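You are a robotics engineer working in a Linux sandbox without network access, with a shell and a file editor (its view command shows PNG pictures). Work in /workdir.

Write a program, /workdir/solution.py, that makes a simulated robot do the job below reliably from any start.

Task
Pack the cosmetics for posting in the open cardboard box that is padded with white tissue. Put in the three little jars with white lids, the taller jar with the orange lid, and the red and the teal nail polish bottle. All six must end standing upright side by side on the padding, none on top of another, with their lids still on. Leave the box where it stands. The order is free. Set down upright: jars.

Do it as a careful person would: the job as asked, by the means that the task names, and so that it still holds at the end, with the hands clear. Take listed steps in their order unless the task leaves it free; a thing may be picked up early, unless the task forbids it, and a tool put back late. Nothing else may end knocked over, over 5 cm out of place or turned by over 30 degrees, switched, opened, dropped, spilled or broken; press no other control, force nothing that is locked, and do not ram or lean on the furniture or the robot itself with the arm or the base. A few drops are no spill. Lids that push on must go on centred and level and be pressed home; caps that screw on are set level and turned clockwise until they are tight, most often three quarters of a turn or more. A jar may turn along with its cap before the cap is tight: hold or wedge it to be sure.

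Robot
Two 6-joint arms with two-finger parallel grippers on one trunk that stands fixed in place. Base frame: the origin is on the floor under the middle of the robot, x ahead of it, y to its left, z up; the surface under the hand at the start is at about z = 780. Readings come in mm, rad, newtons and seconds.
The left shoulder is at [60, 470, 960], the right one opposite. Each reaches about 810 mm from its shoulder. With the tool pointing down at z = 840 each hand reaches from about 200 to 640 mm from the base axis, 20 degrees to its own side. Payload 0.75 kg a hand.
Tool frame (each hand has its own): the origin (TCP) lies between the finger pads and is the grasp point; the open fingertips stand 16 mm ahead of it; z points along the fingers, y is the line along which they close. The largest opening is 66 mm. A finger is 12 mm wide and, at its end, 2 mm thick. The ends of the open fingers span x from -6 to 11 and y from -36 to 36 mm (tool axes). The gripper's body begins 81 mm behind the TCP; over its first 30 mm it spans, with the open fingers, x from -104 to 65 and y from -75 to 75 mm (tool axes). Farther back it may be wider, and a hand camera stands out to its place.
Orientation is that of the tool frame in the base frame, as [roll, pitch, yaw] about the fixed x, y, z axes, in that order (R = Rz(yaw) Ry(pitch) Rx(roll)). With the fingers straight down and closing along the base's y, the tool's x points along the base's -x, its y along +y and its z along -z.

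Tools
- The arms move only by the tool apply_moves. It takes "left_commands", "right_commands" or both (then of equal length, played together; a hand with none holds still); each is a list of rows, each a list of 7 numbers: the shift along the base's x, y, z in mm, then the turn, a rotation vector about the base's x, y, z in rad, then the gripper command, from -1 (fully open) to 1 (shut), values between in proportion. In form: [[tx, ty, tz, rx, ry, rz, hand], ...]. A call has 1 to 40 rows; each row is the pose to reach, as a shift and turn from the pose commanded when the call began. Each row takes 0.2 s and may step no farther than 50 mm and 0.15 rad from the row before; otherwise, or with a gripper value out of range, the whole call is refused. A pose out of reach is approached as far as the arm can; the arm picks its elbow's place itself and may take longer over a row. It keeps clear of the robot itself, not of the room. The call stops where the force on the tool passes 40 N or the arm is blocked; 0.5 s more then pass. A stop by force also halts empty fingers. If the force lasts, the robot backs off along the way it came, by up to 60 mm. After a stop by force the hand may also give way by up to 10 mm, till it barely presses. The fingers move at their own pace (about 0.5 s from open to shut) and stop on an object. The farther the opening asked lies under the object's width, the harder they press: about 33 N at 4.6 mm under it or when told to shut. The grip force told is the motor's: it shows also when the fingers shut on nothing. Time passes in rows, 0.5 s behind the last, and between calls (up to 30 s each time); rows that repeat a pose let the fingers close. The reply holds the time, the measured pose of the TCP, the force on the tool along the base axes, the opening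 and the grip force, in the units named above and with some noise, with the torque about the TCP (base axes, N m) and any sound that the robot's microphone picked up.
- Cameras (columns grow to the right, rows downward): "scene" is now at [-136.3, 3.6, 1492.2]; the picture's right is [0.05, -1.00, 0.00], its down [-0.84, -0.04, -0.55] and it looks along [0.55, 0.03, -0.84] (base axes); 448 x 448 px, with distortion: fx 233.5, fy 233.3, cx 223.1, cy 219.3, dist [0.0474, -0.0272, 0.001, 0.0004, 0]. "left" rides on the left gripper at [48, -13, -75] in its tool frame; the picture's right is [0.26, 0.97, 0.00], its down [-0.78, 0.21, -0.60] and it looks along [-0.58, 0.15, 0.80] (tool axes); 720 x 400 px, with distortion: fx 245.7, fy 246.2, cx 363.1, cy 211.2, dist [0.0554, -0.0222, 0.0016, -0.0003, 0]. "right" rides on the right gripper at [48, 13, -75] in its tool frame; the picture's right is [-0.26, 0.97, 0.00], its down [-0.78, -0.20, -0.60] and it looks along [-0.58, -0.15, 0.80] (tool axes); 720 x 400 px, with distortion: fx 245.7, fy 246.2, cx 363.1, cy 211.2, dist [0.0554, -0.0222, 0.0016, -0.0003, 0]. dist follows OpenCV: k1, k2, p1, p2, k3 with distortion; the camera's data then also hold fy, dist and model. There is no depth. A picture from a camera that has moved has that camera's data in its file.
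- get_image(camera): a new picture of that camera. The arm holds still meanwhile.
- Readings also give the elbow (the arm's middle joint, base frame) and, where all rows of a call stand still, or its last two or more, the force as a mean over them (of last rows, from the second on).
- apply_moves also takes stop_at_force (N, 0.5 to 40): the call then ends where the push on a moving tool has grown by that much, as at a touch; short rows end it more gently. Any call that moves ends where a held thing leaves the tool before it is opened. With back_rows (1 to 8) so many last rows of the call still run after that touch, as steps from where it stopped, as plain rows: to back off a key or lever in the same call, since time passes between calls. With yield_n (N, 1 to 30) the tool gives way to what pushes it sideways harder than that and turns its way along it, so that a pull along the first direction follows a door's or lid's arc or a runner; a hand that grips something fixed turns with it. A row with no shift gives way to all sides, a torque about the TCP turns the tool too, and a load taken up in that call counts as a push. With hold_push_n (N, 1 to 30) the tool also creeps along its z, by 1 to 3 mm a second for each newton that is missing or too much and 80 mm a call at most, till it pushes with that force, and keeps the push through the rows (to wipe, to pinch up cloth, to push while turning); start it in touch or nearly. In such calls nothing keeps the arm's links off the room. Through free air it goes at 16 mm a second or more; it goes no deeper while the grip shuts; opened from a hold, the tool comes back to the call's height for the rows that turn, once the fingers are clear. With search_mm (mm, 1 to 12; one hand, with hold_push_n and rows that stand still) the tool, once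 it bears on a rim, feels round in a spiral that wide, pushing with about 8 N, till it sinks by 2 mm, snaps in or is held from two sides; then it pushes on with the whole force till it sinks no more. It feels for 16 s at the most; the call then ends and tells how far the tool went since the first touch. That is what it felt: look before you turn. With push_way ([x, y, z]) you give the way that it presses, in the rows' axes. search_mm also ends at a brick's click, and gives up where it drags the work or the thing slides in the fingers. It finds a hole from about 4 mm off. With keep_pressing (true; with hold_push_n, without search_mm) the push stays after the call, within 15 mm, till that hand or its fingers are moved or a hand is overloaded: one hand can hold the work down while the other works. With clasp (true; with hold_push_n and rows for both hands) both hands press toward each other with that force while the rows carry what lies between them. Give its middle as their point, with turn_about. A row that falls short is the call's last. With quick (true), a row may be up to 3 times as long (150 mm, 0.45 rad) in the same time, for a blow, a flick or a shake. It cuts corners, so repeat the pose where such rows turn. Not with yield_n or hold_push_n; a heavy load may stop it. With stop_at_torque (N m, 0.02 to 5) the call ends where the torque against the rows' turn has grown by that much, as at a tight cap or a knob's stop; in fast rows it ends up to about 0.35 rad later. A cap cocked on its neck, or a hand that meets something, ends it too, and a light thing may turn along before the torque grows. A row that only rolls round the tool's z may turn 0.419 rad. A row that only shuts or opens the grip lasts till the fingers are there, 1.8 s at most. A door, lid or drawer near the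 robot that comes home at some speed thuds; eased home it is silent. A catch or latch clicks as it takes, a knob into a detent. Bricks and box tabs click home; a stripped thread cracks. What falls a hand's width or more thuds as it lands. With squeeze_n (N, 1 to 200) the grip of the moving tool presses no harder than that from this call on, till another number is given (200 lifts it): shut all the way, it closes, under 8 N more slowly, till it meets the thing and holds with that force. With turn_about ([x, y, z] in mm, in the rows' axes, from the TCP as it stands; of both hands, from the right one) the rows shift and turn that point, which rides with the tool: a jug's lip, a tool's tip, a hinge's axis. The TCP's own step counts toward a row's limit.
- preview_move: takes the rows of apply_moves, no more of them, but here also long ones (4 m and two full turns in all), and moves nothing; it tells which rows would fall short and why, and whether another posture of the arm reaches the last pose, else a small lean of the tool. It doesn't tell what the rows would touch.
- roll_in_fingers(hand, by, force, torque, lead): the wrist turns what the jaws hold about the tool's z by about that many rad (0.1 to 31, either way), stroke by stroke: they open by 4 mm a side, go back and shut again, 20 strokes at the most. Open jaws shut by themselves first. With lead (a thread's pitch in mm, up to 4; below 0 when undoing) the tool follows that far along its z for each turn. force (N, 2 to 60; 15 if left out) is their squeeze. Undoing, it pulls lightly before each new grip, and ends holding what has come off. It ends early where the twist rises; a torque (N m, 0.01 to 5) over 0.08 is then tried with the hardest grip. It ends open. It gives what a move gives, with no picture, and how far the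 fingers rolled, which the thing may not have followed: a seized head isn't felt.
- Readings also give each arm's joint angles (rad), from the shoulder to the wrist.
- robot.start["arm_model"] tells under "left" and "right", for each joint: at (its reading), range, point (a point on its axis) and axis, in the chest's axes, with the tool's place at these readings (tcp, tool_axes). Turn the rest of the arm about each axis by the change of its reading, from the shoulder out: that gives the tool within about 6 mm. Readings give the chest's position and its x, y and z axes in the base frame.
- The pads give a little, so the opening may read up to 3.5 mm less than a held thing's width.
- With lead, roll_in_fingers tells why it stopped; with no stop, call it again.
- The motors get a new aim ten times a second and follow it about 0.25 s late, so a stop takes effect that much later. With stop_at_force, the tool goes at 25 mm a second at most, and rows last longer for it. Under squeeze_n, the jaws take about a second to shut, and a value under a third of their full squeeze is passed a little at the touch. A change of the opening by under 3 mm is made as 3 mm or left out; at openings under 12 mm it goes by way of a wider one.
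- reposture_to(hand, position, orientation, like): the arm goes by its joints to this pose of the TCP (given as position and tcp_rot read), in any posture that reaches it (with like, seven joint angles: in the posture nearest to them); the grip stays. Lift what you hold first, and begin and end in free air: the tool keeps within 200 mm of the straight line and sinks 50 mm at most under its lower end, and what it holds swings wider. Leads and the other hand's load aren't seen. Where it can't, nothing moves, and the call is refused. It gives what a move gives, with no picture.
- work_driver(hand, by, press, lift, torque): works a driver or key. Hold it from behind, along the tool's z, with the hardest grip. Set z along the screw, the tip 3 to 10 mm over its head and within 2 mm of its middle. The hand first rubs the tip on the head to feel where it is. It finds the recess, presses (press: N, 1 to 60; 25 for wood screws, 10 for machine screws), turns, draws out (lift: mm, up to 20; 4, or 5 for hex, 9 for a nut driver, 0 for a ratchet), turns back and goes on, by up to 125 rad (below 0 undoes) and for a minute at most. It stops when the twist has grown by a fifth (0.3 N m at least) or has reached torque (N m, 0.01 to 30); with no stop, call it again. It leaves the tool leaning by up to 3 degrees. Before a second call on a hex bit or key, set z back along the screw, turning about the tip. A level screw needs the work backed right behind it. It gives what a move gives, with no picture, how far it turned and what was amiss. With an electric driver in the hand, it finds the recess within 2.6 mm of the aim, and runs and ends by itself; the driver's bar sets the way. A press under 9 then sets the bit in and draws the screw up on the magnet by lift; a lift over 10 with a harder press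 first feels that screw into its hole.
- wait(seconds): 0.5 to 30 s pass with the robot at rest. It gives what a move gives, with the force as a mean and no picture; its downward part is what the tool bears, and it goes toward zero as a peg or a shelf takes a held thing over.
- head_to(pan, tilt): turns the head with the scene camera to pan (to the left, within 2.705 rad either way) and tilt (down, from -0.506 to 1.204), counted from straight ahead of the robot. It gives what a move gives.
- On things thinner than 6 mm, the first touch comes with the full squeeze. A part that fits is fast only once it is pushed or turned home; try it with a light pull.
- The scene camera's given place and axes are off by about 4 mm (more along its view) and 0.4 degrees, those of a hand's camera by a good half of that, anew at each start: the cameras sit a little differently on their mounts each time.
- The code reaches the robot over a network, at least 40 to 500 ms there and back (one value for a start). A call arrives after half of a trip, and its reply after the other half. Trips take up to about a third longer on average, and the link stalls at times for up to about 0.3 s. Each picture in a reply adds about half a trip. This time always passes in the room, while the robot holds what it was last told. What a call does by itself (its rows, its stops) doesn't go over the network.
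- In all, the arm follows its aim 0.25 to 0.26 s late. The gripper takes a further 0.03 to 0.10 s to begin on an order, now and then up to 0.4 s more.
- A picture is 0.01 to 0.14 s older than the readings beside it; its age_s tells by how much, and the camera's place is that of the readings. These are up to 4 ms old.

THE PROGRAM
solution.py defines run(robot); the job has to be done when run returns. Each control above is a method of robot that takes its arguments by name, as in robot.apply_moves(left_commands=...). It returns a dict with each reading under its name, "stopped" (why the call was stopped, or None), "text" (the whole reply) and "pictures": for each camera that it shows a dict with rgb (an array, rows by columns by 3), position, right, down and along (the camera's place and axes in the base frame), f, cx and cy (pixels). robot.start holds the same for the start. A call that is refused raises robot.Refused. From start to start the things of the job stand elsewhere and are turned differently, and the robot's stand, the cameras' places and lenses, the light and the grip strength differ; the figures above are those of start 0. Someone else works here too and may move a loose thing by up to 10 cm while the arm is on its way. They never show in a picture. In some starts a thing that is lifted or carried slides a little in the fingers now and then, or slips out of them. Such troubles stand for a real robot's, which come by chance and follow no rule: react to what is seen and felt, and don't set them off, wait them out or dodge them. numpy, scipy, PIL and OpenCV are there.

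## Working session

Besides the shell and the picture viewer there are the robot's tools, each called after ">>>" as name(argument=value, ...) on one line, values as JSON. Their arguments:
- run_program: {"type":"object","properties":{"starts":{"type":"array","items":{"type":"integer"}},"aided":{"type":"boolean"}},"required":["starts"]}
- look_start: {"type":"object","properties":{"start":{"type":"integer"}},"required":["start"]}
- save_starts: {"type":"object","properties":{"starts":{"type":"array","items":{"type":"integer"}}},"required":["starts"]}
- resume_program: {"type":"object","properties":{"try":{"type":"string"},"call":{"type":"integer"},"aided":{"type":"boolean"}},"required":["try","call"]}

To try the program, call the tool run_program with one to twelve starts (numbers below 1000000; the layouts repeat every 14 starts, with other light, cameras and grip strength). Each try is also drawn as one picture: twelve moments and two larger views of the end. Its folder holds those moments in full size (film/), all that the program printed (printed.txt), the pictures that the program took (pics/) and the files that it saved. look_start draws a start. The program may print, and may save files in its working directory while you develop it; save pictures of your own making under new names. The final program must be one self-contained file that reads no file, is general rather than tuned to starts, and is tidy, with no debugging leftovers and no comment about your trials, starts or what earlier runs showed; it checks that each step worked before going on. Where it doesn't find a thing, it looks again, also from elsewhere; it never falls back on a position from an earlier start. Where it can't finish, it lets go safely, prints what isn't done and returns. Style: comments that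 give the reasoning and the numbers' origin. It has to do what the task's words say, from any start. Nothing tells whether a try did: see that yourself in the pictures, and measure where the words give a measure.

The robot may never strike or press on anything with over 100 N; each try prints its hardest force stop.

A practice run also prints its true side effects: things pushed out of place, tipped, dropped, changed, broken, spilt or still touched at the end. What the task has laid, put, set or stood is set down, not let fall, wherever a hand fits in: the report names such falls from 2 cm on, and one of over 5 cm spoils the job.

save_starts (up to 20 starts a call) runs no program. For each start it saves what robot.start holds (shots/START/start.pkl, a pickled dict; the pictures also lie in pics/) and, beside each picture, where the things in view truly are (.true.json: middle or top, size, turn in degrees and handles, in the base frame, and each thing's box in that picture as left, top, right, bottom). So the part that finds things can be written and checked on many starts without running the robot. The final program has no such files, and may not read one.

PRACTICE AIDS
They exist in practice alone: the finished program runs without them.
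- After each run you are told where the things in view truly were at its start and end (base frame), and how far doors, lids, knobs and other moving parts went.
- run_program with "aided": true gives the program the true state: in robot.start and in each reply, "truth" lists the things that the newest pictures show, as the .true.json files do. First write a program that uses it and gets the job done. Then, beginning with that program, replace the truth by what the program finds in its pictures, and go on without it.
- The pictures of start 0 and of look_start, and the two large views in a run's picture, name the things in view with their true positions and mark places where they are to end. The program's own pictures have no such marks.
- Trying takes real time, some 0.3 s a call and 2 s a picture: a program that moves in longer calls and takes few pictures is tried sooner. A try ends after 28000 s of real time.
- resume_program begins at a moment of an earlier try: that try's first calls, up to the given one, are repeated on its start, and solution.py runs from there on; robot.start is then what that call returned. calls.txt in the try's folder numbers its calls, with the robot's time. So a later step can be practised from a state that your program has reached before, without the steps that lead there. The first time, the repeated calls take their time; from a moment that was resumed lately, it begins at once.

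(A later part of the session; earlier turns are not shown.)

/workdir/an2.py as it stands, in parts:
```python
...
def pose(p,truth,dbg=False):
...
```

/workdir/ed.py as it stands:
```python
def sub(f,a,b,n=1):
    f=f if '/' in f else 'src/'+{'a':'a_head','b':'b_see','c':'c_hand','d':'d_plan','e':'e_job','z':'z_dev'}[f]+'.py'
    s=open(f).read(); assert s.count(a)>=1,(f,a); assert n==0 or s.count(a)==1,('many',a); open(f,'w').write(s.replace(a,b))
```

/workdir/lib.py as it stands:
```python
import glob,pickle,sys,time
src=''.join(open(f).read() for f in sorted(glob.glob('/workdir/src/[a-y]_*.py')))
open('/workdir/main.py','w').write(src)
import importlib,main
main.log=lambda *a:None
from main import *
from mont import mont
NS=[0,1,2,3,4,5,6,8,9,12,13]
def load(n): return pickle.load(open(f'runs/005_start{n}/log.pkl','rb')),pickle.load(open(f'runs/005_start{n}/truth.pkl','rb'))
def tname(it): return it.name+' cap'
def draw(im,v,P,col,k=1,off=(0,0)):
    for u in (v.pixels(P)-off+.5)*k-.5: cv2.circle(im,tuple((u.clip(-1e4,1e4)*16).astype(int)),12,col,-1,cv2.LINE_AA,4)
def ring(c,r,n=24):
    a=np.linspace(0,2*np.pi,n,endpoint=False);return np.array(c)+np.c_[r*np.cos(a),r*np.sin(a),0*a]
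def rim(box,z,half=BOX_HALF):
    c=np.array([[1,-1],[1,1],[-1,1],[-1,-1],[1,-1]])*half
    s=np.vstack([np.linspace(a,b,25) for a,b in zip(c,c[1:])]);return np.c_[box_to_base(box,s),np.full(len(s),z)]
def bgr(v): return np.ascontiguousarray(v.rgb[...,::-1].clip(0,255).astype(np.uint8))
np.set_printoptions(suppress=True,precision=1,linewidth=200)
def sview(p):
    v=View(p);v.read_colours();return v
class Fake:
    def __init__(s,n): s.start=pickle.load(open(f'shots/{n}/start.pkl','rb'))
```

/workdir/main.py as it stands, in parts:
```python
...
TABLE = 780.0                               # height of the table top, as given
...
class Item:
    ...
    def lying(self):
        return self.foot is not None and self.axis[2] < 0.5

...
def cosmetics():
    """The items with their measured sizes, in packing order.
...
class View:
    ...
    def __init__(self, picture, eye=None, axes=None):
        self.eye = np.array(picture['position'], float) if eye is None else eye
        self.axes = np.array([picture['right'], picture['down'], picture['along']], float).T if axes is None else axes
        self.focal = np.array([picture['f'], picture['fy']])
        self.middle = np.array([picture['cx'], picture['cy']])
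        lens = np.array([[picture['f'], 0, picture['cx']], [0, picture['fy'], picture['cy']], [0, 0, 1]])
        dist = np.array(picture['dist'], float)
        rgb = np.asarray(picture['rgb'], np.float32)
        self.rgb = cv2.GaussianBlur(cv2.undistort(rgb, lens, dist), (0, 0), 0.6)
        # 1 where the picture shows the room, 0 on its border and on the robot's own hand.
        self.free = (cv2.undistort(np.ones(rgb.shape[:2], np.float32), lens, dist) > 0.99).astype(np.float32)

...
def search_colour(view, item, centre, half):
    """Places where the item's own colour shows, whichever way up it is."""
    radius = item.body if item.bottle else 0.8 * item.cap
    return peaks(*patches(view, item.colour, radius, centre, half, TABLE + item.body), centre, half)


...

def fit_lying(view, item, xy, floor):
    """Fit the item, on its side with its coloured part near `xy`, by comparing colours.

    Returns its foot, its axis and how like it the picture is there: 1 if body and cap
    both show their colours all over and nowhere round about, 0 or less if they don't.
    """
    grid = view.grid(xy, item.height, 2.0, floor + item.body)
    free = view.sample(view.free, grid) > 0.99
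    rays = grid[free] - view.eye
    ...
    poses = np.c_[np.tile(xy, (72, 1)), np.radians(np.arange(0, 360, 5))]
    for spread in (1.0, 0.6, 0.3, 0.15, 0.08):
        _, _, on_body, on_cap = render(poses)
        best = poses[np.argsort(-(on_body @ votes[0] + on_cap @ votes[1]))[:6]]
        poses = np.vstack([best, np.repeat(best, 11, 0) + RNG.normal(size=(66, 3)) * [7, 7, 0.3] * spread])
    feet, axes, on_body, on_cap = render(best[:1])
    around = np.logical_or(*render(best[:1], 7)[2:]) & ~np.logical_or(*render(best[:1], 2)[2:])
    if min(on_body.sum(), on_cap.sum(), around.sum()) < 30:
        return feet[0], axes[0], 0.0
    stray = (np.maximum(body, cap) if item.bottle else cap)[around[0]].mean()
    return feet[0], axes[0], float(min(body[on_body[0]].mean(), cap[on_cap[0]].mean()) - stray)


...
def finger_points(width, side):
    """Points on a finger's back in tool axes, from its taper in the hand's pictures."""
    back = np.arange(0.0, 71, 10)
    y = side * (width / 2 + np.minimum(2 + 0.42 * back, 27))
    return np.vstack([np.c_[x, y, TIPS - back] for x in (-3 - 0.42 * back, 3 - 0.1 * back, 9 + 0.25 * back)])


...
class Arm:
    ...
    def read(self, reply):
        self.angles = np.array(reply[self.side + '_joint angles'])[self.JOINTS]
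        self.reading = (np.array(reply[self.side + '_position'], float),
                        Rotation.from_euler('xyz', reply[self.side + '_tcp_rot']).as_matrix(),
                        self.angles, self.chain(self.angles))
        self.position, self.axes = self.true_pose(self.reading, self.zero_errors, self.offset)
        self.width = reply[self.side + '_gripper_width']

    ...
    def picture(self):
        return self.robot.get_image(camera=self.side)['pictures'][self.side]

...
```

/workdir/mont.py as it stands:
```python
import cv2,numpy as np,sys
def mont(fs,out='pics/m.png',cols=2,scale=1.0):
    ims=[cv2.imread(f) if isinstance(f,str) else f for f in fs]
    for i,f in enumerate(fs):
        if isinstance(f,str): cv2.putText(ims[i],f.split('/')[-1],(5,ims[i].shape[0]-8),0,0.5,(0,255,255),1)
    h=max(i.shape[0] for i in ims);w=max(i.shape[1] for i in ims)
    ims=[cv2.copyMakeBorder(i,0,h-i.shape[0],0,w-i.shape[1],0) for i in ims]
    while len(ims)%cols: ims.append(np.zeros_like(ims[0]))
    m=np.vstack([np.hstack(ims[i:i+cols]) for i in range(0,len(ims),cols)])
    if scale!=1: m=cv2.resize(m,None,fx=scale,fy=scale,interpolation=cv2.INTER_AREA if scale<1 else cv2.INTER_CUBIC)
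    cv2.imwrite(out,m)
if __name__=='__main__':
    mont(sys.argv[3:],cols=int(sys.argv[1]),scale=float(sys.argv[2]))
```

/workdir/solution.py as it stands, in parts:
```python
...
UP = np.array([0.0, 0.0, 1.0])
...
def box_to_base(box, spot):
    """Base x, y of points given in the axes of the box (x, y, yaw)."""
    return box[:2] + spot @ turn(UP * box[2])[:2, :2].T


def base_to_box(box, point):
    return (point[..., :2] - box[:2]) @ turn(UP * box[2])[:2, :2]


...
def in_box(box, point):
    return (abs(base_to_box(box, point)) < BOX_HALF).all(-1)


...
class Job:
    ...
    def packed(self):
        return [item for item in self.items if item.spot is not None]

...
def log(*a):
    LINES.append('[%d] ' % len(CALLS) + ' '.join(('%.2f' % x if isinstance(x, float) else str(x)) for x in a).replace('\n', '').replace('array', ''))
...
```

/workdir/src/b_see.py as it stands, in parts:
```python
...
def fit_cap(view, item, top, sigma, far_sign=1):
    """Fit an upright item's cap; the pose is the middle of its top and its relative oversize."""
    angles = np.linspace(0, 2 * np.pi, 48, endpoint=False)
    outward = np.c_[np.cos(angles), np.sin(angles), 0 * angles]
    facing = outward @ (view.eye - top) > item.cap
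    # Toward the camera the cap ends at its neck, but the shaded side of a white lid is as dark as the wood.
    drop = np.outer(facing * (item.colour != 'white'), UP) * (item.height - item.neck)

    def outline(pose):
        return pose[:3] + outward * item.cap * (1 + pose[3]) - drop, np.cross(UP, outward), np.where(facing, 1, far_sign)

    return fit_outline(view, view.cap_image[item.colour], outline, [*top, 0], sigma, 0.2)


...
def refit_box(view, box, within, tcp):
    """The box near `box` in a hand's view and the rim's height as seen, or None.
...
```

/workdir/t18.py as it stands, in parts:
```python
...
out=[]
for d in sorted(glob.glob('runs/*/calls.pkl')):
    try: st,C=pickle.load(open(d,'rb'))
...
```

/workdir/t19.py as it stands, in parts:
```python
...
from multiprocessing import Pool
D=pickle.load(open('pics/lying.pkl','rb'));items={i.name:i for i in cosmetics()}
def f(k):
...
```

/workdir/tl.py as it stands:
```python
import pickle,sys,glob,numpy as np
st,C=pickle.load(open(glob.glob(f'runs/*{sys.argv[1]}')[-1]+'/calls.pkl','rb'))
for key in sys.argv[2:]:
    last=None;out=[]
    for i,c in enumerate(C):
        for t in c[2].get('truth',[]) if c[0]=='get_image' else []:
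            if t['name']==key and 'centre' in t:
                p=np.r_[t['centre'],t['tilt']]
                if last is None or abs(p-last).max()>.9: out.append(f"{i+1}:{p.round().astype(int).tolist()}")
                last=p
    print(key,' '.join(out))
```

View /workdir/pics/m.png

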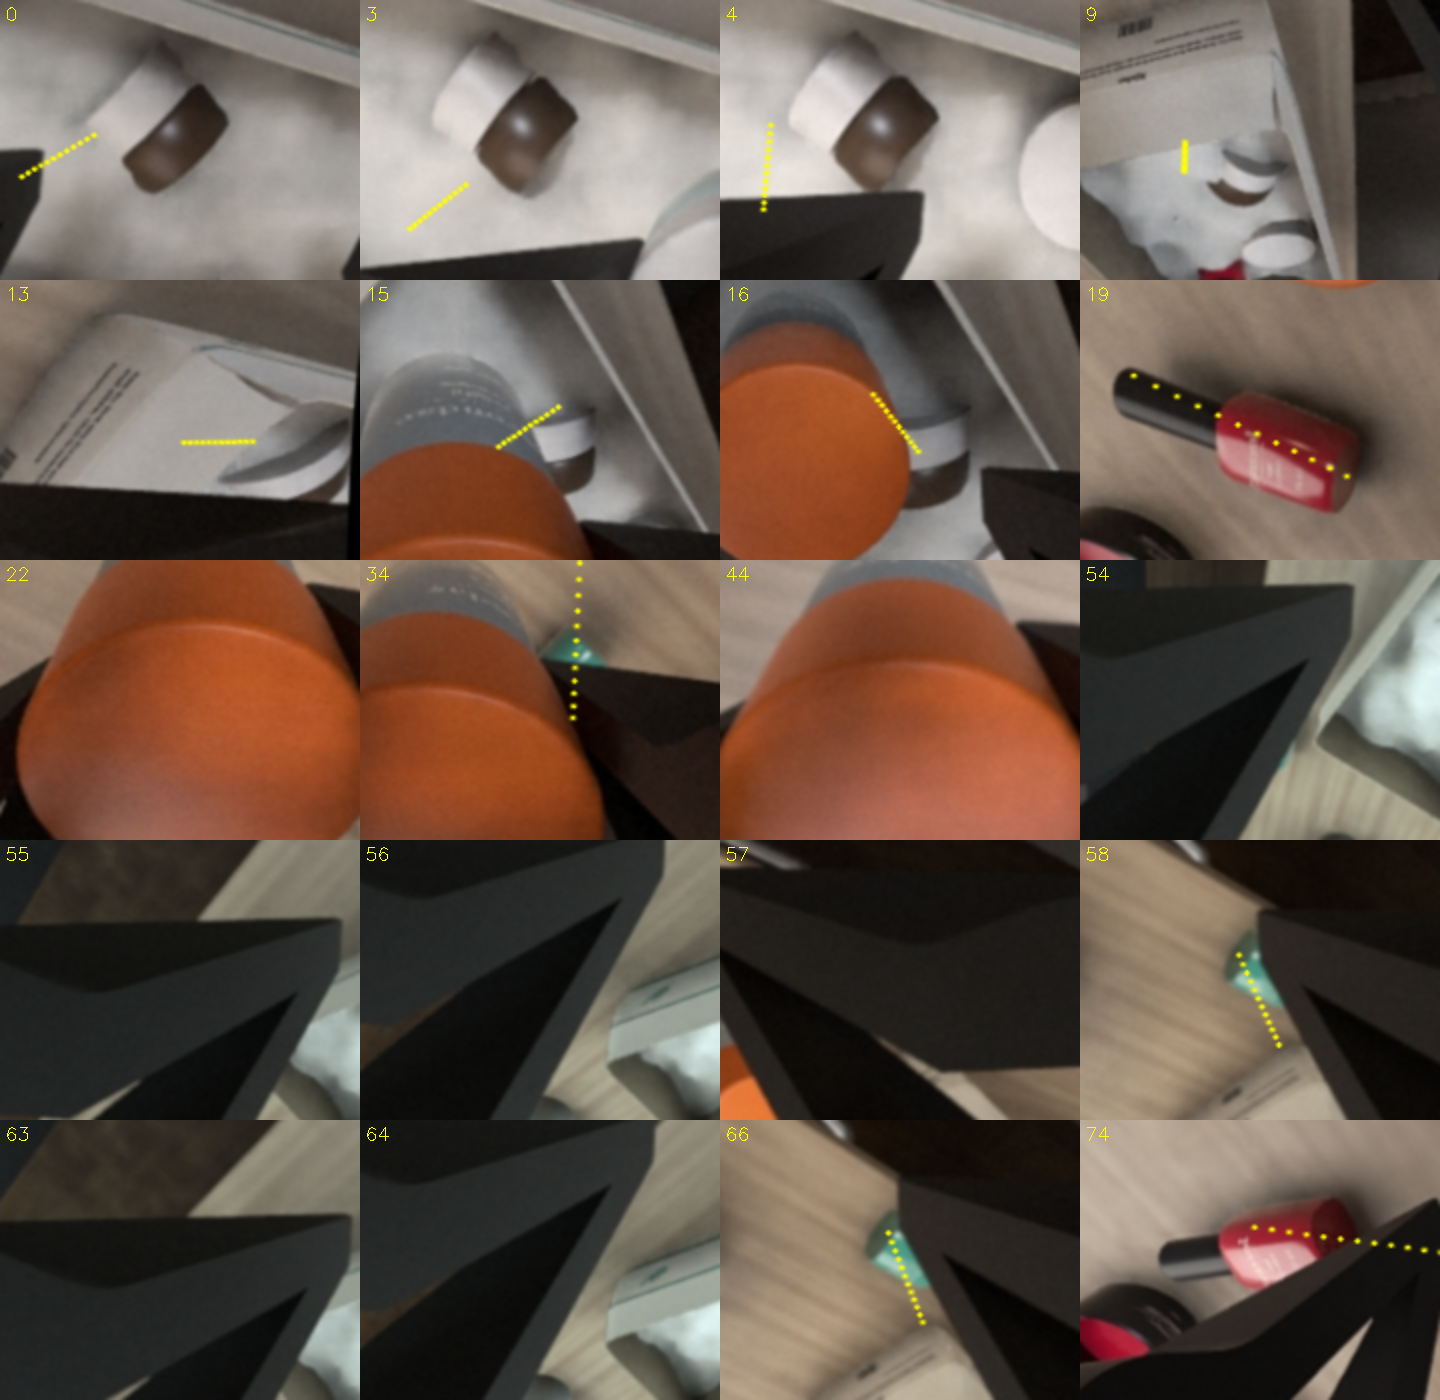

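```bash
cd /workdir && sed -n '1,60p' runs/008_start8/log.txt | cut -c1-200 | grep -n -i -A14 "brow wax \[" | head -50; python3 tl.py 008_start8 'brow wax jar' | head -20
```

```text
3:[6]    sight brow wax [ 6.6  0.2 -5.5] 1.00
4-[6]    sight eye cream [ 4.5 -3.1  2.9] 1.00
5-[8]    sight lip balm [-0.6  1.  -4. ] 1.00
6-[8]    sight eye cream [-1.7  0.3 -2. ] 1.00
7-[10]    sight lip balm [1.3 1.2 0.6] 1.00
8:[10]    sight brow wax [ 1.5 -0.3 -1.8] 1.00
9-[10]    sight eye cream [0.9 0.5 2.1] 1.00
10-[10] calib left [-0.3 -0.3 -0.   1.   2.3  2. ] [ 7.  -5.9  0.1] [[-1.  -2.6 -3.4] [-4.3 -0.3  2.1] [-1.7 -2.5 -2.9]]
11-[13]    sight red nail polish [ 12.4   6.5 -12.2] 1.00
12-[13]    sight teal nail polish [ 7.2 12.  -5.4] 0.81
13-[13]    sight night cream [ 1.4  7.3 -4. ] 0.98
14-[15]    sight red nail polish [-0.1  3.5 -0.5] 0.79
15-[15]    sight teal nail polish [-1.1  1.7  3.7] 1.00
16-[17]    sight red nail polish [1.1 3.2 0.6] 1.00
17-[17]    sight night cream [-1.4  1.7 -0.1] 1.00
18-[17] calib right [-0.6 -0.5  0.3  1.6  1.9 -4.4] [10.4 -5.9  0.3] [[-2.2 -1.2  5.3] [-2.2 -1.3  4. ] [-3.4 -0.2  5.3]]
19-[18] plan 0.62 [[  23.5  -21.4 -265.3  -11.4] [  -9.    21.7  -89.6   -1.2] [  51.6   23.3  -90.1   -3.1] [  80.5  -18.7  -21.8   14.9] [ -28.4  -23.8  -94.5    4.4] [ -71.5   10.1  -27.9    8.3]]
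20-[18] lip balm [  23.5  -21.4 -265.3  -11.4]
21-[18]    pick gap 20.04 roll 17.28
22-[21]    sight lip balm [-1.6 -1.3  0.7] 1.00
--
33:[44] brow wax [ -9.   21.7 -89.6  -1.2]
34-[44]    pick gap 18.71 roll -31.20
35:[48]    sight brow wax [-0.5 -1.7 -0.3] 1.00
36-[48]    top [ 0.1 -0.9 -0.3]
37-[55]    at grasp [ 2.3  0.3 -4.9] 0.89 pos err [-0.7 -0.1 -0.5]
38-[56]    width 38.40
39-[60]    in hand [-0.3  0.3 -0.6] 0.77 width 38.40
40-[60]    box [-3.4 -1.4  2.2  0.4] 1.00
41-[65]    touch True [-1.7  2.3 69.2]
42-[66]    opened [-1.5  1.6 73.2]
43-[67]    up [ 1.4 -3.1 90.5]
44-[68]    up [-0.1 -0.1 80. ]
45-[70]    stands [-3.5  0.8 -0.2] 0.17
46-[70] eye cream [ 51.6  23.3 -90.1  -3.1]
47-[70]    pick gap 28.65 roll -55.01
48-[75]    sight eye cream [-0.3 -1.8  0.5] 1.00
49-[75]    top [-0.2 -1.3  0.2]
brow wax jar 6:[310, 140, 793, 0] 60:[321, -33, 890, 4] 70:[316, -45, 803, 90]
```

```bash
cd /workdir && cat > t20.py <<'EOF'
from lib import *
import re
from multiprocessing import Pool
items={i.name:i for i in cosmetics()}
S=open('main.py').read()
S=S.replace("return feet[0], axes[0], float(min(body[on_body[0]].mean(), cap[on_cap[0]].mean()) - stray)","return feet[0], axes[0], (body[on_body[0]].mean(), cap[on_cap[0]].mean(), stray)").replace("return feet[0], axes[0], 0.0","return feet[0], axes[0], (0,0,0)")
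G={'log':lambda *a:None};exec(S,G)
def f(d):
    st,C=pickle.load(open(d+'/calls.pkl','rb'));out=[]
    P=[(i,k,o) for i,(n,k,o) in enumerate(C) if n=='get_image' and k['camera']!='scene' and o[k['camera']+'_gripper_width']>60 and o['pictures'][k['camera']]['position'][2]>990] if 0 else [(i,k,o) for i,(n,k,o) in enumerate(C) if n=='get_image' and k['camera']!='scene' and o['pictures'][k['camera']]['position'][2]>990]
    for i,k,o in P[:14:2]:
        v=sview(o['pictures'][k['camera']]);T=[t for t in o['truth'] if 'centre' in t]
        box=[t for t in T if 'box' in t['name']]
        for side in (1,-1):
            pos=np.array(o.get(k['camera']+'_position',[0,0,0]))
        for nm in ('red nail polish','teal nail polish','night cream','brow wax'):
            it=items[nm]
            for xy,sc in search_colour(v,it,v.eye[:2],200)[:3]:
                near=min(T,key=lambda t:np.linalg.norm(np.array(t['centre'][:2])-xy)) if T else None
                who=near['name'] if near and np.linalg.norm(np.array(near['centre'][:2])-xy)<45 else 'other'
                out.append((nm,who,d,i+1,xy,G['fit_lying'](v,it,xy,TABLE)[2]))
    return out
with Pool(2) as P: R=sum(P.map(f,sorted(glob.glob('runs/015_start*'))),[])
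pickle.dump(R,open('pics/neg.pkl','wb'))
np.set_printoptions(precision=2)
for nm in ('red nail polish','teal nail polish','night cream','brow wax'):
    r=sorted([x for x in R if x[0]==nm],key=lambda x:-(min(1.4*x[5][0],x[5][1])-x[5][2]));print(nm,len(r))
    for x in r[:8]: print('   ',x[1],x[2][5:],x[3],x[4],np.array(x[5]),'q %.2f'%(min(x[5][:2])-x[5][2]),'q2 %.2f'%(min(1.4*x[5][0],x[5][1])-x[5][2]))
D=pickle.load(open('pics/lying.pkl','rb'))
for k in (17,18,19,21,32,33,36,37,38,39,43,45,47,48,49,50,51,71,72,75,77,78,80,81,84):
    d,i,cam,name,c,cap,p=D[k];v=sview(p);it=items[name];xy=search_colour(v,it,np.array(c[:2]),60)[0][0];q=G['fit_lying'](v,it,xy,TABLE)[2];print(k,name,np.array(q))
EOF
time python3 t20.py
```

```text
red nail polish 40
    red nail polish bottle 015_start36 121 [ 392.6 -213.4] [0.51 0.97 0.05] q 0.46 q2 0.66
    red nail polish bottle 015_start16 121 [ 405.6 -121.1] [0.48 0.95 0.07] q 0.42 q2 0.61
    red nail polish bottle 015_start31 117 [ 354.7 -183.6] [0.44 0.93 0.04] q 0.40 q2 0.58
    red nail polish bottle 015_start33 116 [ 337.6 -151.5] [0.42 0.88 0.02] q 0.40 q2 0.57
    red nail polish bottle 015_start34 124 [ 412.5 -236.2] [0.39 0.76 0.04] q 0.36 q2 0.51
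    red nail polish bottle 015_start43 114 [ 359.8 -174.7] [0.37 0.87 0.02] q 0.35 q2 0.49
    red nail polish bottle 015_start43 110 [ 344.1 -172.4] [0.33 0.97 0.03] q 0.30 q2 0.43
    red nail polish bottle 015_start31 113 [ 339.8 -184.4] [0.31 0.94 0.03] q 0.29 q2 0.41
teal nail polish 50
    teal nail polish bottle 015_start25 137 [ 266.5 -178.8] [0.42 0.91 0.09] q 0.33 q2 0.49
    teal nail polish bottle 015_start58 181 [301.8 144.2] [0.41 0.92 0.13] q 0.28 q2 0.44
    teal nail polish bottle 015_start33 116 [ 255.6 -157.5] [0.4  0.84 0.12] q 0.28 q2 0.44
    teal nail polish bottle 015_start34 124 [ 322.5 -240.2] [0.35 0.86 0.08] q 0.27 q2 0.41
    teal nail polish bottle 015_start25 122 [ 262.  -179.5] [0.34 0.92 0.08] q 0.25 q2 0.39
    teal nail polish bottle 015_start48 127 [ 320.2 -240.1] [0.32 0.93 0.1 ] q 0.23 q2 0.35
    teal nail polish bottle 015_start6 124 [ 325.  -241.6] [0.31 0.92 0.1 ] q 0.22 q2 0.34
    hair roller 015_start16 14 [531.5 279.3] [0.37 0.79 0.22] q 0.15 q2 0.29
night cream 63
    night cream jar 015_start31 113 [ 321.8 -268.4] [0.58 0.85 0.25] q 0.34 q2 0.57
    night cream jar 015_start58 112 [ 366.1 -204.4] [0.59 0.81 0.26] q 0.33 q2 0.55
    night cream jar 015_start43 110 [ 326.1 -258.4] [0.62 0.88 0.32] q 0.30 q2 0.55
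    night cream jar 015_start16 117 [ 368.8 -207.3] [0.56 0.85 0.25] q 0.31 q2 0.53
    night cream jar 015_start25 118 [ 320.3 -257.5] [0.57 0.89 0.31] q 0.26 q2 0.49
    other 015_start58 112 [ 412.1 -232.4] [0.44 0.83 0.16] q 0.28 q2 0.46
    other 015_start6 120 [ 390.1 -323.7] [0.63 0.96 0.44] q 0.19 q2 0.44
    other 015_start31 113 [ 369.8 -298.4] [0.41 0.82 0.19] q 0.22 q2 0.39
brow wax 192
    eye cream jar 015_start25 122 [342.   74.5] [0.93 0.93 0.13] q 0.80 q2 0.81
    other 015_start25 137 [238.5 -84.8] [0.72 0.9  0.25] q 0.47 q2 0.65
    eye cream jar 015_start43 114 [391.8 -14.7] [0.65 0.9  0.26] q 0.39 q2 0.65
    other 015_start16 10 [428.3 200.1] [0.61 0.96 0.25] q 0.36 q2 0.61
    brow wax cap 015_start33 160 [300.6 -21.2] [0.96 0.82 0.22] q 0.60 q2 0.60
    other 015_start36 135 [294.5  88.3] [0.97 0.7  0.11] q 0.59 q2 0.59
    other 015_start34 116 [433.9 -67.9] [0.67 0.92 0.33] q 0.33 q2 0.58
    other 015_start48 14 [ 358.6 -127.6] [0.95 0.78 0.21] q 0.57 q2 0.57
17 red nail polish [0.59 0.67 0.04]
18 red nail polish [0.52 0.69 0.15]
19 red nail polish [0.5  0.7  0.19]
21 red nail polish [0.65 0.76 0.17]
32 teal nail polish [0.66 0.8  0.03]
33 teal nail polish [0.58 0.81 0.16]
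36 red nail polish [0.55 0.67 0.13]
37 red nail polish [0.77 0.63 0.06]
38 red nail polish [0.52 0.55 0.07]
39 red nail polish [0.52 0.65 0.15]
43 red nail polish [0.42 0.78 0.04]
45 red nail polish [0.58 0.45 0.01]
47 red nail polish [0.68 0.78 0.08]
48 red nail polish [0.79 0.7  0.04]
49 teal nail polish [0.71 0.9  0.04]
50 teal nail polish [0.72 0.83 0.05]
51 teal nail polish [0.75 0.65 0.05]
71 red nail polish [0.52 0.62 0.07]
72 red nail polish [0.77 0.85 0.03]
75 red nail polish [0.53 0.5  0.1 ]
77 red nail polish [0.63 0.51 0.03]
78 red nail polish [0.52 0.54 0.12]
80 red nail polish [0.75 0.32 0.17]
81 red nail polish [0.64 0.52 0.04]
84 red nail polish [0.61 0.85 0.1 ]
real	0m22.384s
user	0m42.982s
sys	0m1.102s
```

```bash
cd /workdir && python3 - <<'EOF'
from ed import sub
sub('b', '''def refit_box(view, box, within, tcp):
    """The box near `box` in a hand's view and the rim's height as seen, or None.
''', '''def refit_box(view, box, within, tcp, least=0.65):
    """The box near `box` in a hand's view and the rim's height as seen; None if under `least` of the rim fits.
''')
sub('b', "    if share < 0.65:\n        return None\n    tilt", "    if share < least:\n        return None\n    tilt")
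sub('e', """        box, _ = refit_box(view, arm.box, 9, arm.position) or (None, None)
""", """        # A box that was slid lengthwise still fits with its long sides, which are 0.7 of the rim.
        # Once the box has been found anew, a poor fit is rather due to the light.
        box, _ = refit_box(view, arm.box, 9, arm.position, 0.65 if item.setbacks else 0.85) or (None, None)
""")
sub('e', "if not -5 < arm.width - width < 2.5:", "if not -6 < arm.width - width < 2.5:")
sub('b', '''    def outline(pose):
        return pose[:3] + outward * item.cap * (1 + pose[3]) - drop, np.cross(UP, outward), np.where(facing, 1, far_sign)
''', '''    signs = np.where(facing, 1, far_sign)

    def outline(pose):
        return pose[:3] + outward * item.cap * (1 + pose[3]) - drop, np.cross(UP, outward), signs
''')
EOF
python3 - <<'EOF'
import re
s=open('/workdir/src/b_see.py').read()
s=s.replace("(item.height - item.neck)\n\n    signs","(item.height - item.neck)\n    signs")
open('/workdir/src/b_see.py','w').write(s)
EOF
sh build.sh; cat build.sh; grep -n "signs" solution.py; sed -n '236,246p' runs/016_start14/calls.txt; sed -n '150,162p' runs/016_start14/log.txt | cut -c1-200
```

```text
1397 solution.py
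cat src/*.py > solution.py && python -m py_compile solution.py && wc -l solution.py
261:    signs = np.where(facing, 1, far_sign)
264:        return pose[:3] + outward * item.cap * (1 + pose[3]) - drop, np.cross(UP, outward), signs
236 463.5 s apply_moves
237 464.8 s apply_moves
238 466.6 s apply_moves
239 469.7 s apply_moves
240 471.5 s apply_moves
241 476.2 s apply_moves
242 477.6 s head_to
243 478.1 s get_image
244 483.3 s apply_moves
245 483.7 s get_image
246 487.6 s apply_moves
[227]    box [ 0.5 -2.2 -0.8  0.6 -0.7  0.4] 1.00
[227] calib box right [2.4 6. ]
[227]    plan risk 0.83
[227] teal nail polish [-44.7 -24.5 -64.4  16.8]
[230]    sight teal nail polish [-0.9 -0.9  2.4] 1.00 1.24
[230]    top [-0.9 -0.6  2.1]
[236]    pos err [-0.3  0.2 -0.2]
[238]    width 16.80
[239] STOPPED stopped in row 10 (right hand): the held thing left the tool; the commanded pose is now the measured one
[239] SURPRISE the teal nail polish came loose or was caught as it was lifted
[239]    before [ 308.7 -102.4  940. ]
[240]    opened [0.3 0. ] 940.06 28.80
[243] survey [390.4  73.1   1.3] [('lip balm', None), ('brow wax', None), ('eye cream', None), ('red nail polish', None), ('teal nail polish', None), ('night cream', ([ 342.5, -186.4,  780. ]))]
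```

```bash
cd /workdir && ls exp; python3 - <<'EOF'
import pickle
st,C=pickle.load(open('/workdir/runs/016_start14/calls.pkl','rb'))
print([(t['name'],t.get('centre')) for t in C[242][2]['truth'] if any(k in t['name'] for k in('jar','bottle','box'))])
EOF
cat > exp/zz_resume.py <<'EOF'


# Development only: on a resumed try, items that are truly in the box count as packed.
_survey = Job.survey
def survey(self):
    first = self.table is None
    _survey(self)
    if first:
        T = {t['name'].replace(' jar', '').replace(' bottle', ''): t for t in self.robot.start.get('truth', [])}
        for item in self.items:
            t = T.get(item.name)
            if t and in_box(self.table.box, np.array(t['centre'])):
                item.foot, item.last = None, np.array(t['centre'][:2], float)
                item.spot = base_to_box(self.table.box, item.last)
        log('RESUMED', [(i.name, i.spot) for i in self.items])
Job.survey = survey
EOF
cat exp/zz_resume.py >> solution.py
```

```text
common.py
e1.py
e2.py
e3.py
e_job_v1.py
v2
v3
v4_src
v5_src
zz_scen.py
[('tissue box', None), ('red nail polish bottle', [414.0, 61.0, 812.0]), ('teal nail polish bottle', [276.0, -75.0, 796.0]), ('night cream jar', [350.0, -200.0, 822.0]), ('tissue box', [396.0, 67.0, 816.0])]
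```

```bash
cd /workdir && grep -E "^\[[0-9]+\] (lip balm|brow wax|eye cream|red nail polish|teal nail polish|night cream) \[" runs/016_start14/log.txt; grep -n "survey" runs/016_start14/log.txt | cut -c1-60 | head
```

```text
[14] lip balm [ 35.4  27.2 -89.4  -9.8]
[29] lip balm [ 37.1  25.5 -90.1 -10.6]
[60] brow wax [-27.4  23.7 -90.4  -6.8]
[74] brow wax [-27.4  23.7 -90.4  -6.8]
[107] eye cream [ 51.5 -22.5 -86.2   9.3]
[151] red nail polish [ -0.9 -17.6 -12.3  23.4]
[184] teal nail polish [-78.1  27.1 -98.2   5.4]
[227] teal nail polish [-44.7 -24.5 -64.4  16.8]
[295] night cream [-75.8  -7.1  -7.    6. ]
1:[4] survey [390.7  72.9   1.3] [('lip balm', ([344.8, 318.
28:[25] survey [390.7  72.9   1.3] [('lip balm', None), ('br
58:[70] survey [390.7  72.9   1.3] [('lip balm', None), ('br
148:[223] survey [390.4  73.1   1.3] [('lip balm', None), ('
162:[243] survey [390.4  73.1   1.3] [('lip balm', None), ('
207:[271] survey [390.4  73.1   1.3] [('lip balm', None), ('
249:[295] survey [390.4  73.1   1.3] [('lip balm', None), ('
```

```bash
cd /workdir && cat > exp/zz_resume.py <<'EOF'


# Development only: on a resumed try, the items already in the box count as packed.
_survey = Job.survey
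SPOTS = {'lip balm': (37, 25), 'brow wax': (-27, 24), 'eye cream': (51, -22), 'red nail polish': (-1, -18)}
def survey(self):
    first = self.table is None
    if first:
        for item in self.items:
            if item.name in SPOTS: item.spot = np.array(SPOTS[item.name], float)
    _survey(self)
    if first:
        for item in self.packed(): item.last = box_to_base(self.table.box, item.spot)
        self.items[4].foot = None; self.items[4].last = np.array([307., -102.])
        self.table.strip = np.array([280., -260.]), np.array([440., 340.]); self.table.clutter = 530.
Job.survey = survey
EOF
sh build.sh; cat exp/zz_resume.py >> solution.py
```

```text
1397 solution.py
```

>>> resume_program(try="016_start14", call=243, aided=true)

```text
start 14: the program ran to its end; ended at 479 s after 0 calls; force stops 0; side effects: teal polish tipped; picture: runs/017_start14/film.png
truly, at the start (base frame, mm): eye cream jar middle [400.0, 240.0, 798.0], turned -90.0 degrees; tissue box top [396.0, 67.0, 783.0], turned -106.0 degrees; brow wax jar middle [310.0, 240.0, 793.0], turned -90.0 degrees; lip balm jar middle [350.0, 310.0, 791.0], turned -90.0 degrees; red nail polish bottle middle [400.0, -120.0, 809.0], turned -90.0 degrees; teal nail polish bottle middle [310.0, -120.0, 809.0], turned -90.0 degrees; night cream jar middle [350.0, -200.0, 822.0], turned -90.0 degrees; teal nail polish cap middle [310.0, -120.0, 836.0], turned -90.0 degrees; night cream cap middle [350.0, -200.0, 862.0], turned -90.0 degrees; red nail polish cap middle [400.0, -120.0, 836.0], turned -90.0 degrees; tissue box middle [396.0, 67.0, 816.0], turned -106.0 degrees; brow wax cap middle [310.0, 240.0, 803.0], turned -90.0 degrees; eye cream cap middle [400.0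, 240.0, 813.0], turned -90.0 degrees; gel pot middle [560.0, -115.0, 793.0], turned -90.0 degrees; nail tip stand middle [560.0, -35.0, 797.0], turned -90.0 degrees; lip balm cap middle [350.0, 310.0, 799.0], turned -90.0 degrees
truly, at the end (base frame, mm): eye cream jar middle [435.0, 105.0, 801.0], turned -13.0 degrees; tissue box top [396.0, 67.0, 783.0], turned -106.0 degrees; brow wax jar middle [369.0, 43.0, 796.0], turned -96.0 degrees; lip balm jar middle [384.0, 106.0, 794.0], turned -80.0 degrees; red nail polish bottle middle [414.0, 61.0, 812.0], turned -165.0 degrees; teal nail polish bottle middle [276.0, -75.0, 796.0], turned -177.0 degrees; night cream jar middle [350.0, -200.0, 822.0], turned -90.0 degrees; night cream cap middle [350.0, -200.0, 862.0], turned -90.0 degrees; hair roller middle [545.0, 395.0, 805.0], turned -90.0 degrees; hair roller middle [537.0, 295.0, 805.0], turned -90.0 degrees; brush soap middle [538.0, -300.0, 790.0], turned -90.0 degrees; lip balm cap middle [384.0, 106.0, 802.0], turned -80.0 degrees; eye cream cap middle [435.0, 105.0, 816.0], turned -13.0 degrees; hair roller middle [600.0, 345.0, 805.0], turned -90.0 degrees; red nail polish cap middle [414.0, 61.0, 839.0], turned -165.0 degrees; straightener jaw middle [616.0, 485.0, 828.0], turned to 10.0 degrees (shut 10.0, open 0.0)
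truly, parts that move: straightener jaw turns from 10 (shut) to 0 (open) degrees: 10 at the start, 10 to 10 on the way, 10 at the end; towel drawer slides from 0 (shut) to 328 (open) mm: 0 at the start, 0 to 0 on the way, 0 at the end; nail kit drawer slides from 0 (shut) to 328 (open) mm: 0 at the start, 0 to 0 on the way, 0 at the end
Traceback (most recent call last):
  File "solution.py", line 1392, in run
    try: _run(Recorder(robot))
         ~~~~^^^^^^^^^^^^^^^^^
  File "solution.py", line 1372, in run
    Job(robot).run()
    ~~~^^^^^^^
  File "solution.py", line 959, in __init__
    self.arms = [Arm(robot, side) for side in ('left', 'right')]
                 ~~~^^^^^^^^^^^^^
  File "solution.py", line 533, in __init__
    picture = robot.start['pictures'][side]
              ~~~~~~~~~~~~~~~~~~~~~~~^^^^^^
KeyError: 'left'
```

```bash
cd /workdir && cat >> exp/zz_resume.py <<'EOF'
_init = Job.__init__
def init(self, robot):
    for side in ('left', 'right'):
        robot.start['pictures'][side] = robot.get_image(camera=side)['pictures'][side]
    _init(self, robot)
Job.__init__ = init
EOF
sh build.sh; cat exp/zz_resume.py >> solution.py
```

```text
1397 solution.py
```

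>>> resume_program(try="016_start14", call=243, aided=true)

```text
start 14: the program ran to its end; ended at 776 s after 146 calls; force stops 0; side effects: none; picture: runs/018_start14/film.png
truly, at the start (base frame, mm): eye cream jar middle [400.0, 240.0, 798.0], turned -90.0 degrees; tissue box top [396.0, 67.0, 783.0], turned -106.0 degrees; brow wax jar middle [310.0, 240.0, 793.0], turned -90.0 degrees; lip balm jar middle [350.0, 310.0, 791.0], turned -90.0 degrees; red nail polish bottle middle [400.0, -120.0, 809.0], turned -90.0 degrees; teal nail polish bottle middle [310.0, -120.0, 809.0], turned -90.0 degrees; night cream jar middle [350.0, -200.0, 822.0], turned -90.0 degrees; teal nail polish cap middle [310.0, -120.0, 836.0], turned -90.0 degrees; night cream cap middle [350.0, -200.0, 862.0], turned -90.0 degrees; red nail polish cap middle [400.0, -120.0, 836.0], turned -90.0 degrees; tissue box middle [396.0, 67.0, 816.0], turned -106.0 degrees; brow wax cap middle [310.0, 240.0, 803.0], turned -90.0 degrees; eye cream cap middle [400.0, 240.0, 813.0], turned -90.0 degrees; gel pot middle [560.0, -115.0, 793.0], turned -90.0 degrees; nail tip stand middle [560.0, -35.0, 797.0], turned -90.0 degrees; lip balm cap middle [350.0, 310.0, 799.0], turned -90.0 degrees
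truly, at the end (base frame, mm): tissue box top [396.0, 66.0, 783.0], turned -106.0 degrees; red nail polish bottle middle [414.0, 60.0, 812.0], turned -165.0 degrees; teal nail polish bottle middle [353.0, -1.0, 812.0], turned -25.0 degrees; night cream jar middle [404.0, 4.0, 825.0], turned -130.0 degrees; hair roller middle [545.0, 395.0, 805.0], turned -90.0 degrees; hair roller middle [537.0, 295.0, 805.0], turned -90.0 degrees; brush soap middle [538.0, -300.0, 790.0], turned -90.0 degrees; eye cream cap middle [434.0, 105.0, 816.0], turned -12.0 degrees; hair roller middle [600.0, 345.0, 805.0], turned -90.0 degrees; red nail polish cap middle [414.0, 60.0, 839.0], turned -165.0 degrees; straightener jaw middle [616.0, 485.0, 828.0], turned to 10.0 degrees (shut 10.0, open 0.0); hair roller middle [588.0, 235.0, 805.0], turned -90.0 degrees; tissue box middle [396.0, 66.0, 816.0], turned -106.0 degrees; rinsing bowl middle [635.0, -415.0, 825.0], turned -90.0 degrees; brow wax cap middle [369.0, 43.0, 806.0], turned -96.0 degrees; night cream cap middle [404.0, 4.0, 865.0], turned -130.0 degrees
truly, parts that move: straightener jaw turns from 10 (shut) to 0 (open) degrees: 10 at the start, 10 to 10 on the way, 10 at the end; nail kit drawer slides from 0 (shut) to 328 (open) mm: 0 at the start, 0 to 0 on the way, 0 at the end; nail lamp key slides from 0 (shut) to 2 (open) mm: -0 at the start, -0 to -0 on the way, -0 at the end
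```

```bash
cd /workdir && grep -v "   sight\|   up \|  before\|  opened" runs/018_start14/log.txt | cut -c1-220
```

```text
[4] survey [390.3  73.    1.3] [('lip balm', None), ('brow wax', None), ('eye cream', None), ('red nail polish', None), ('teal nail polish', None), ('night cream', ([ 342.6, -186.5,  780. ]))]
[10] calib right [ 0.8  0.2 -0.4 -1.3 -0.2 -0.7] [-3.9  7.9 -0.1] [-3.4 -0.7  1.5]
[12]    box [-2.1  7.8 -1.4  0.2 -1.3  0.4] 0.96
[14]    box [ 2.6 -3.1 -1.9  0.6 -1.  -0.2] 1.00
[14] calib box right [-0.8  6.3]
[16]    lying fits [(([268.9, -83.7, 795.5]), ([-0.1,  1. ,  0. ]), 0.6430585384368896)]
[16] find teal nail polish [ 307. -102.] (([268.9, -83.7, 795.5]), ([-0.1,  1. ,  0. ]))
[18]    lying fits [(([267.6, -90.5, 795.5]), ([-0.,  1.,  0.]), 0.6860805153846741)]
[18] find teal nail polish [266.1 -47.8] (([267.6, -90.5, 795.5]), ([-0.,  1.,  0.]))
[18]    plan risk 0.53
[18] night cream [-60.4 -21.3 -68.6  14.9]
[21]    top [ 0.7 -0.4  0.3]
[28]    pos err [ 0.4 -1.3 -0.8]
[29]    width 45.80
[31]    in hand [-0.  -0.8  2.1] 0.91 width 45.80 [0.91, 0.45, 0.0, 0.0]
[33]    in hand [-0.1 -1.   2. ] 0.72 width 45.80 [0.72, 0.44, 0.0, 0.03]
[33]    box [ 1.1  1.1  1.8 -0.1 -0.8 -0.8] 1.00
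[45]    touch True [0.4 1.9 1.5]
[52]    box [ 2.   1.9 -0.6  0.3 -0.7 -0.5] 0.89
[52]    packed eye cream [ 51. -22.] [ 46.6 -25.1]
[52]    packed red nail polish [ -1. -18.] [  0.7 -18.5]
[52]    packed night cream [-58.  -21.8] [-60.6 -22.9]
[54]    lying fits [(([269.9, -90. , 795.5]), ([-0.1,  1. ,  0. ]), 0.6276136636734009)]
[54] find teal nail polish [266.1 -51.1] (([269.9, -90. , 795.5]), ([-0.1,  1. ,  0. ]))
[56]    lying fits [(([270.1, -90.6, 795.5]), ([-0.1,  1. ,  0. ]), 0.6866260170936584)]
[56] find teal nail polish [267.2 -54.1] (([270.1, -90.6, 795.5]), ([-0.1,  1. ,  0. ]))
[56]    turning risk 1.17 0.00
[56] turning teal nail polish False 31.00 [268.  -64.4 800.7] [94.5 13.7] [ 275.8 -112.7  795.5] [-14.6  13.7]
[63]    pos err [-0.3 -0.1  0.2]
[65]    width 30.00
[75]    touch True [1.1 1.1 0.3]
[82]    lying fits [(([ 278.3, -107.5,  795.5]), ([ 0.9, -0.3,  0. ]), 0.6016573905944824)]
[82] find teal nail polish [ 311.8 -120.6] (([ 278.3, -107.5,  795.5]), ([ 0.9, -0.3,  0. ]))
[84]    lying fits [(([ 277.3, -110.3,  795.5]), ([ 1. , -0.3,  0. ]), 0.742193877696991)]
[84] find teal nail polish [ 312.2 -119.5] (([ 277.3, -110.3,  795.5]), ([ 1. , -0.3,  0. ]))
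[84]    turning risk 0.19 -0.00
[84] turning teal nail polish True 18.00 [ 332.8 -126.5  798.3] [-17.7 -31. ] [ 327.9 -101.7  780. ] [137.7  59. ]
[91]    pos err [ 0.4  0.4 -0.6]
[92]    width 16.10
[102]    touch True [1.  2.  0.5]
[110] find teal nail polish [328.7 -99.4] (([332.2, -98. , 780. ]), ([0., 0., 1.]))
[112] find teal nail polish [332.2 -98. ] (([330.9, -99.9, 780. ]), ([0., 0., 1.]))
[112]    plan risk 0.26
[112] teal nail polish [-76.1  26.8  88.1  -3.9]
[115]    top [-0.4 -1.1  0.6]
[120]    pos err [-0.6 -0.1  0.8]
[121]    width 16.80
[123]    in hand [-0.2 -0.6  1.8] 0.87 width 16.80 [0.87, 0.87, 0.48, 0.21]
[125]    in hand [-1.   0.6 -0.2] 0.82 width 16.80 [0.82, 0.82, 0.18, 0.21]
[125]    box [ 0.5 -0.  -3.1  0.2 -1.6 -0.1] 1.00
[138]    touch True [ 1.3 -0.2  0.8]
[145]    box [ 2.7  2.1 -0.7  0.1 -0.6 -0.6] 0.91
[145]    packed eye cream [ 46.6 -25.1] [ 46.8 -24.9]
[145]    packed red nail polish [  0.7 -18.5] [  0.7 -18.7]
[145]    packed teal nail polish [-75.6  25.3] [-78.7  25.4]
[145]    packed night cream [-60.6 -22.9] [-60.4 -22.7]
[146] END real 267 s, clock [775.9]
```

View /workdir/runs/018_start14/film.png

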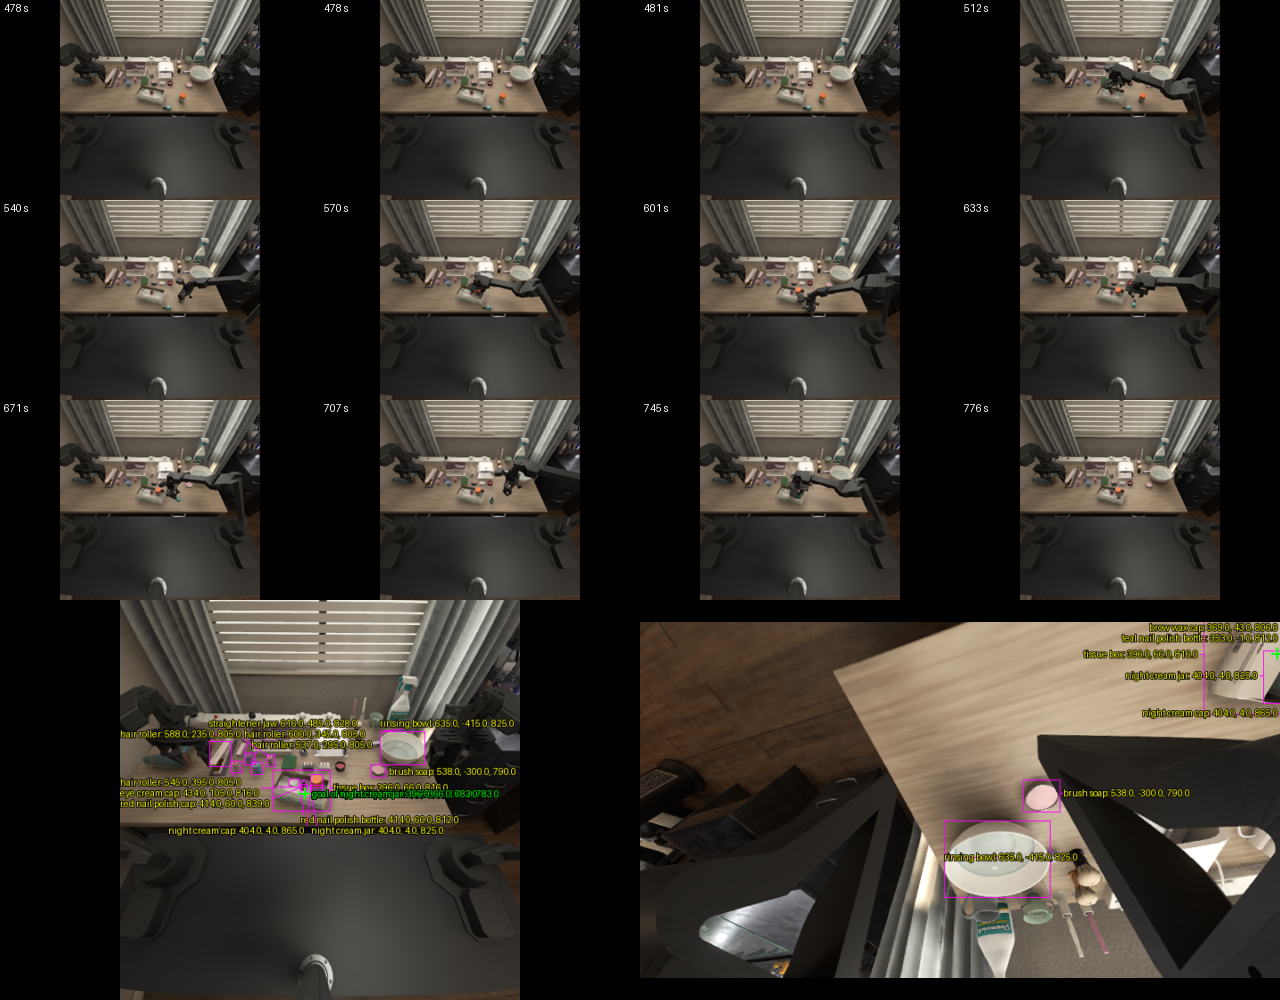

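```bash
cd /workdir && sh build.sh && rm -rf exp/v6_src && cp -r src exp/v6_src && cat acc.py && du -sh runs && df -h . | tail -1
```

```text
1397 solution.py
"""True placement errors (at release), later shifts, tilts and box shifts, from the call-by-call truth."""
import pickle,glob,sys,re,numpy as np
np.set_printoptions(suppress=True,precision=0,linewidth=250)
NAMES=['lip balm','brow wax','eye cream','red nail polish','teal nail polish','night cream']
E_=[]
for d in sorted(sum([glob.glob(f'runs/{a}*' if '_' in a else f'runs/{a}_start*') for a in sys.argv[1:]],[])):
    try: st,C=pickle.load(open(d+'/calls.pkl','rb'))
    except Exception: print(d,'no calls');continue
    if 'truth' not in st: continue
    L=open(d+'/log.txt').read().split('\n');out=[];cur=None
    def track(name,i0):
        return [t for c in C[i0:] for t in c[2].get('truth',[]) if t['name']==name and 'centre' in t]
    B=track('tissue box',0);b0=B[0]
    for l in L:
        m=re.match(r'\[(\d+)\] (%s) \[(.*)\]'%'|'.join(NAMES),l)
        if m: cur=(m[2],np.array(m[3].split(),float));ib=None
        m=re.match(r'\[(\d+)\] survey \[\s*\S+\s+\S+\s+(\S+)\s*\]',l)
        if m: yaw_est=float(m[2])
        m=re.match(r'\[(\d+)\]    box \[.* (\S+)$',l)
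        if m: ib=int(m[1]);share=m[2]
        if 'SURPRISE' in l: ib=None
        m=re.match(r'\[(\d+)\]    opened',l)
        if m and ib:
            T=track(cur[0]+' cap',int(m[1])-1);b=(track('tissue box',int(m[1])-1) or B)[0];ib=None
            if not T: continue
            a=np.radians(b['yaw'])
            if np.cos(a-yaw_est)<0:a+=np.pi
            R=np.array([[np.cos(a),-np.sin(a)],[np.sin(a),np.cos(a)]]);e=(np.array(T[0]['centre'][:2])-b['centre'][:2])@R-cur[1][:2];E_.append(e)
            mv=np.linalg.norm(np.subtract(T[-1]['centre'],T[0]['centre'])[:2]);tl=max(t['tilt'] for t in T)
            out.append(f"{cur[0][:3]}[{e[0]:.0f} {e[1]:.0f}]"+(f"s{share}" if float(share)<.9 else '')+(f" MOVED{mv:.0f}" if mv>2.5 else '')+(f" TILT{tl}>{T[-1]['tilt']}" if tl>3 else ''))
    mv=np.linalg.norm(np.subtract(B[-1]['centre'],b0['centre'])[:2])
    print(d[5:],' '.join(out),f'| BOX{mv:.0f}' if mv>1.5 else '')
E_=np.array(E_);np.set_printoptions(precision=1);print(len(E_),'rms',np.sqrt((E_**2).mean(0)),'max',abs(E_).max(0))
3.0G	runs
/dev/vda        252G  5.3G   76G   7% /
```

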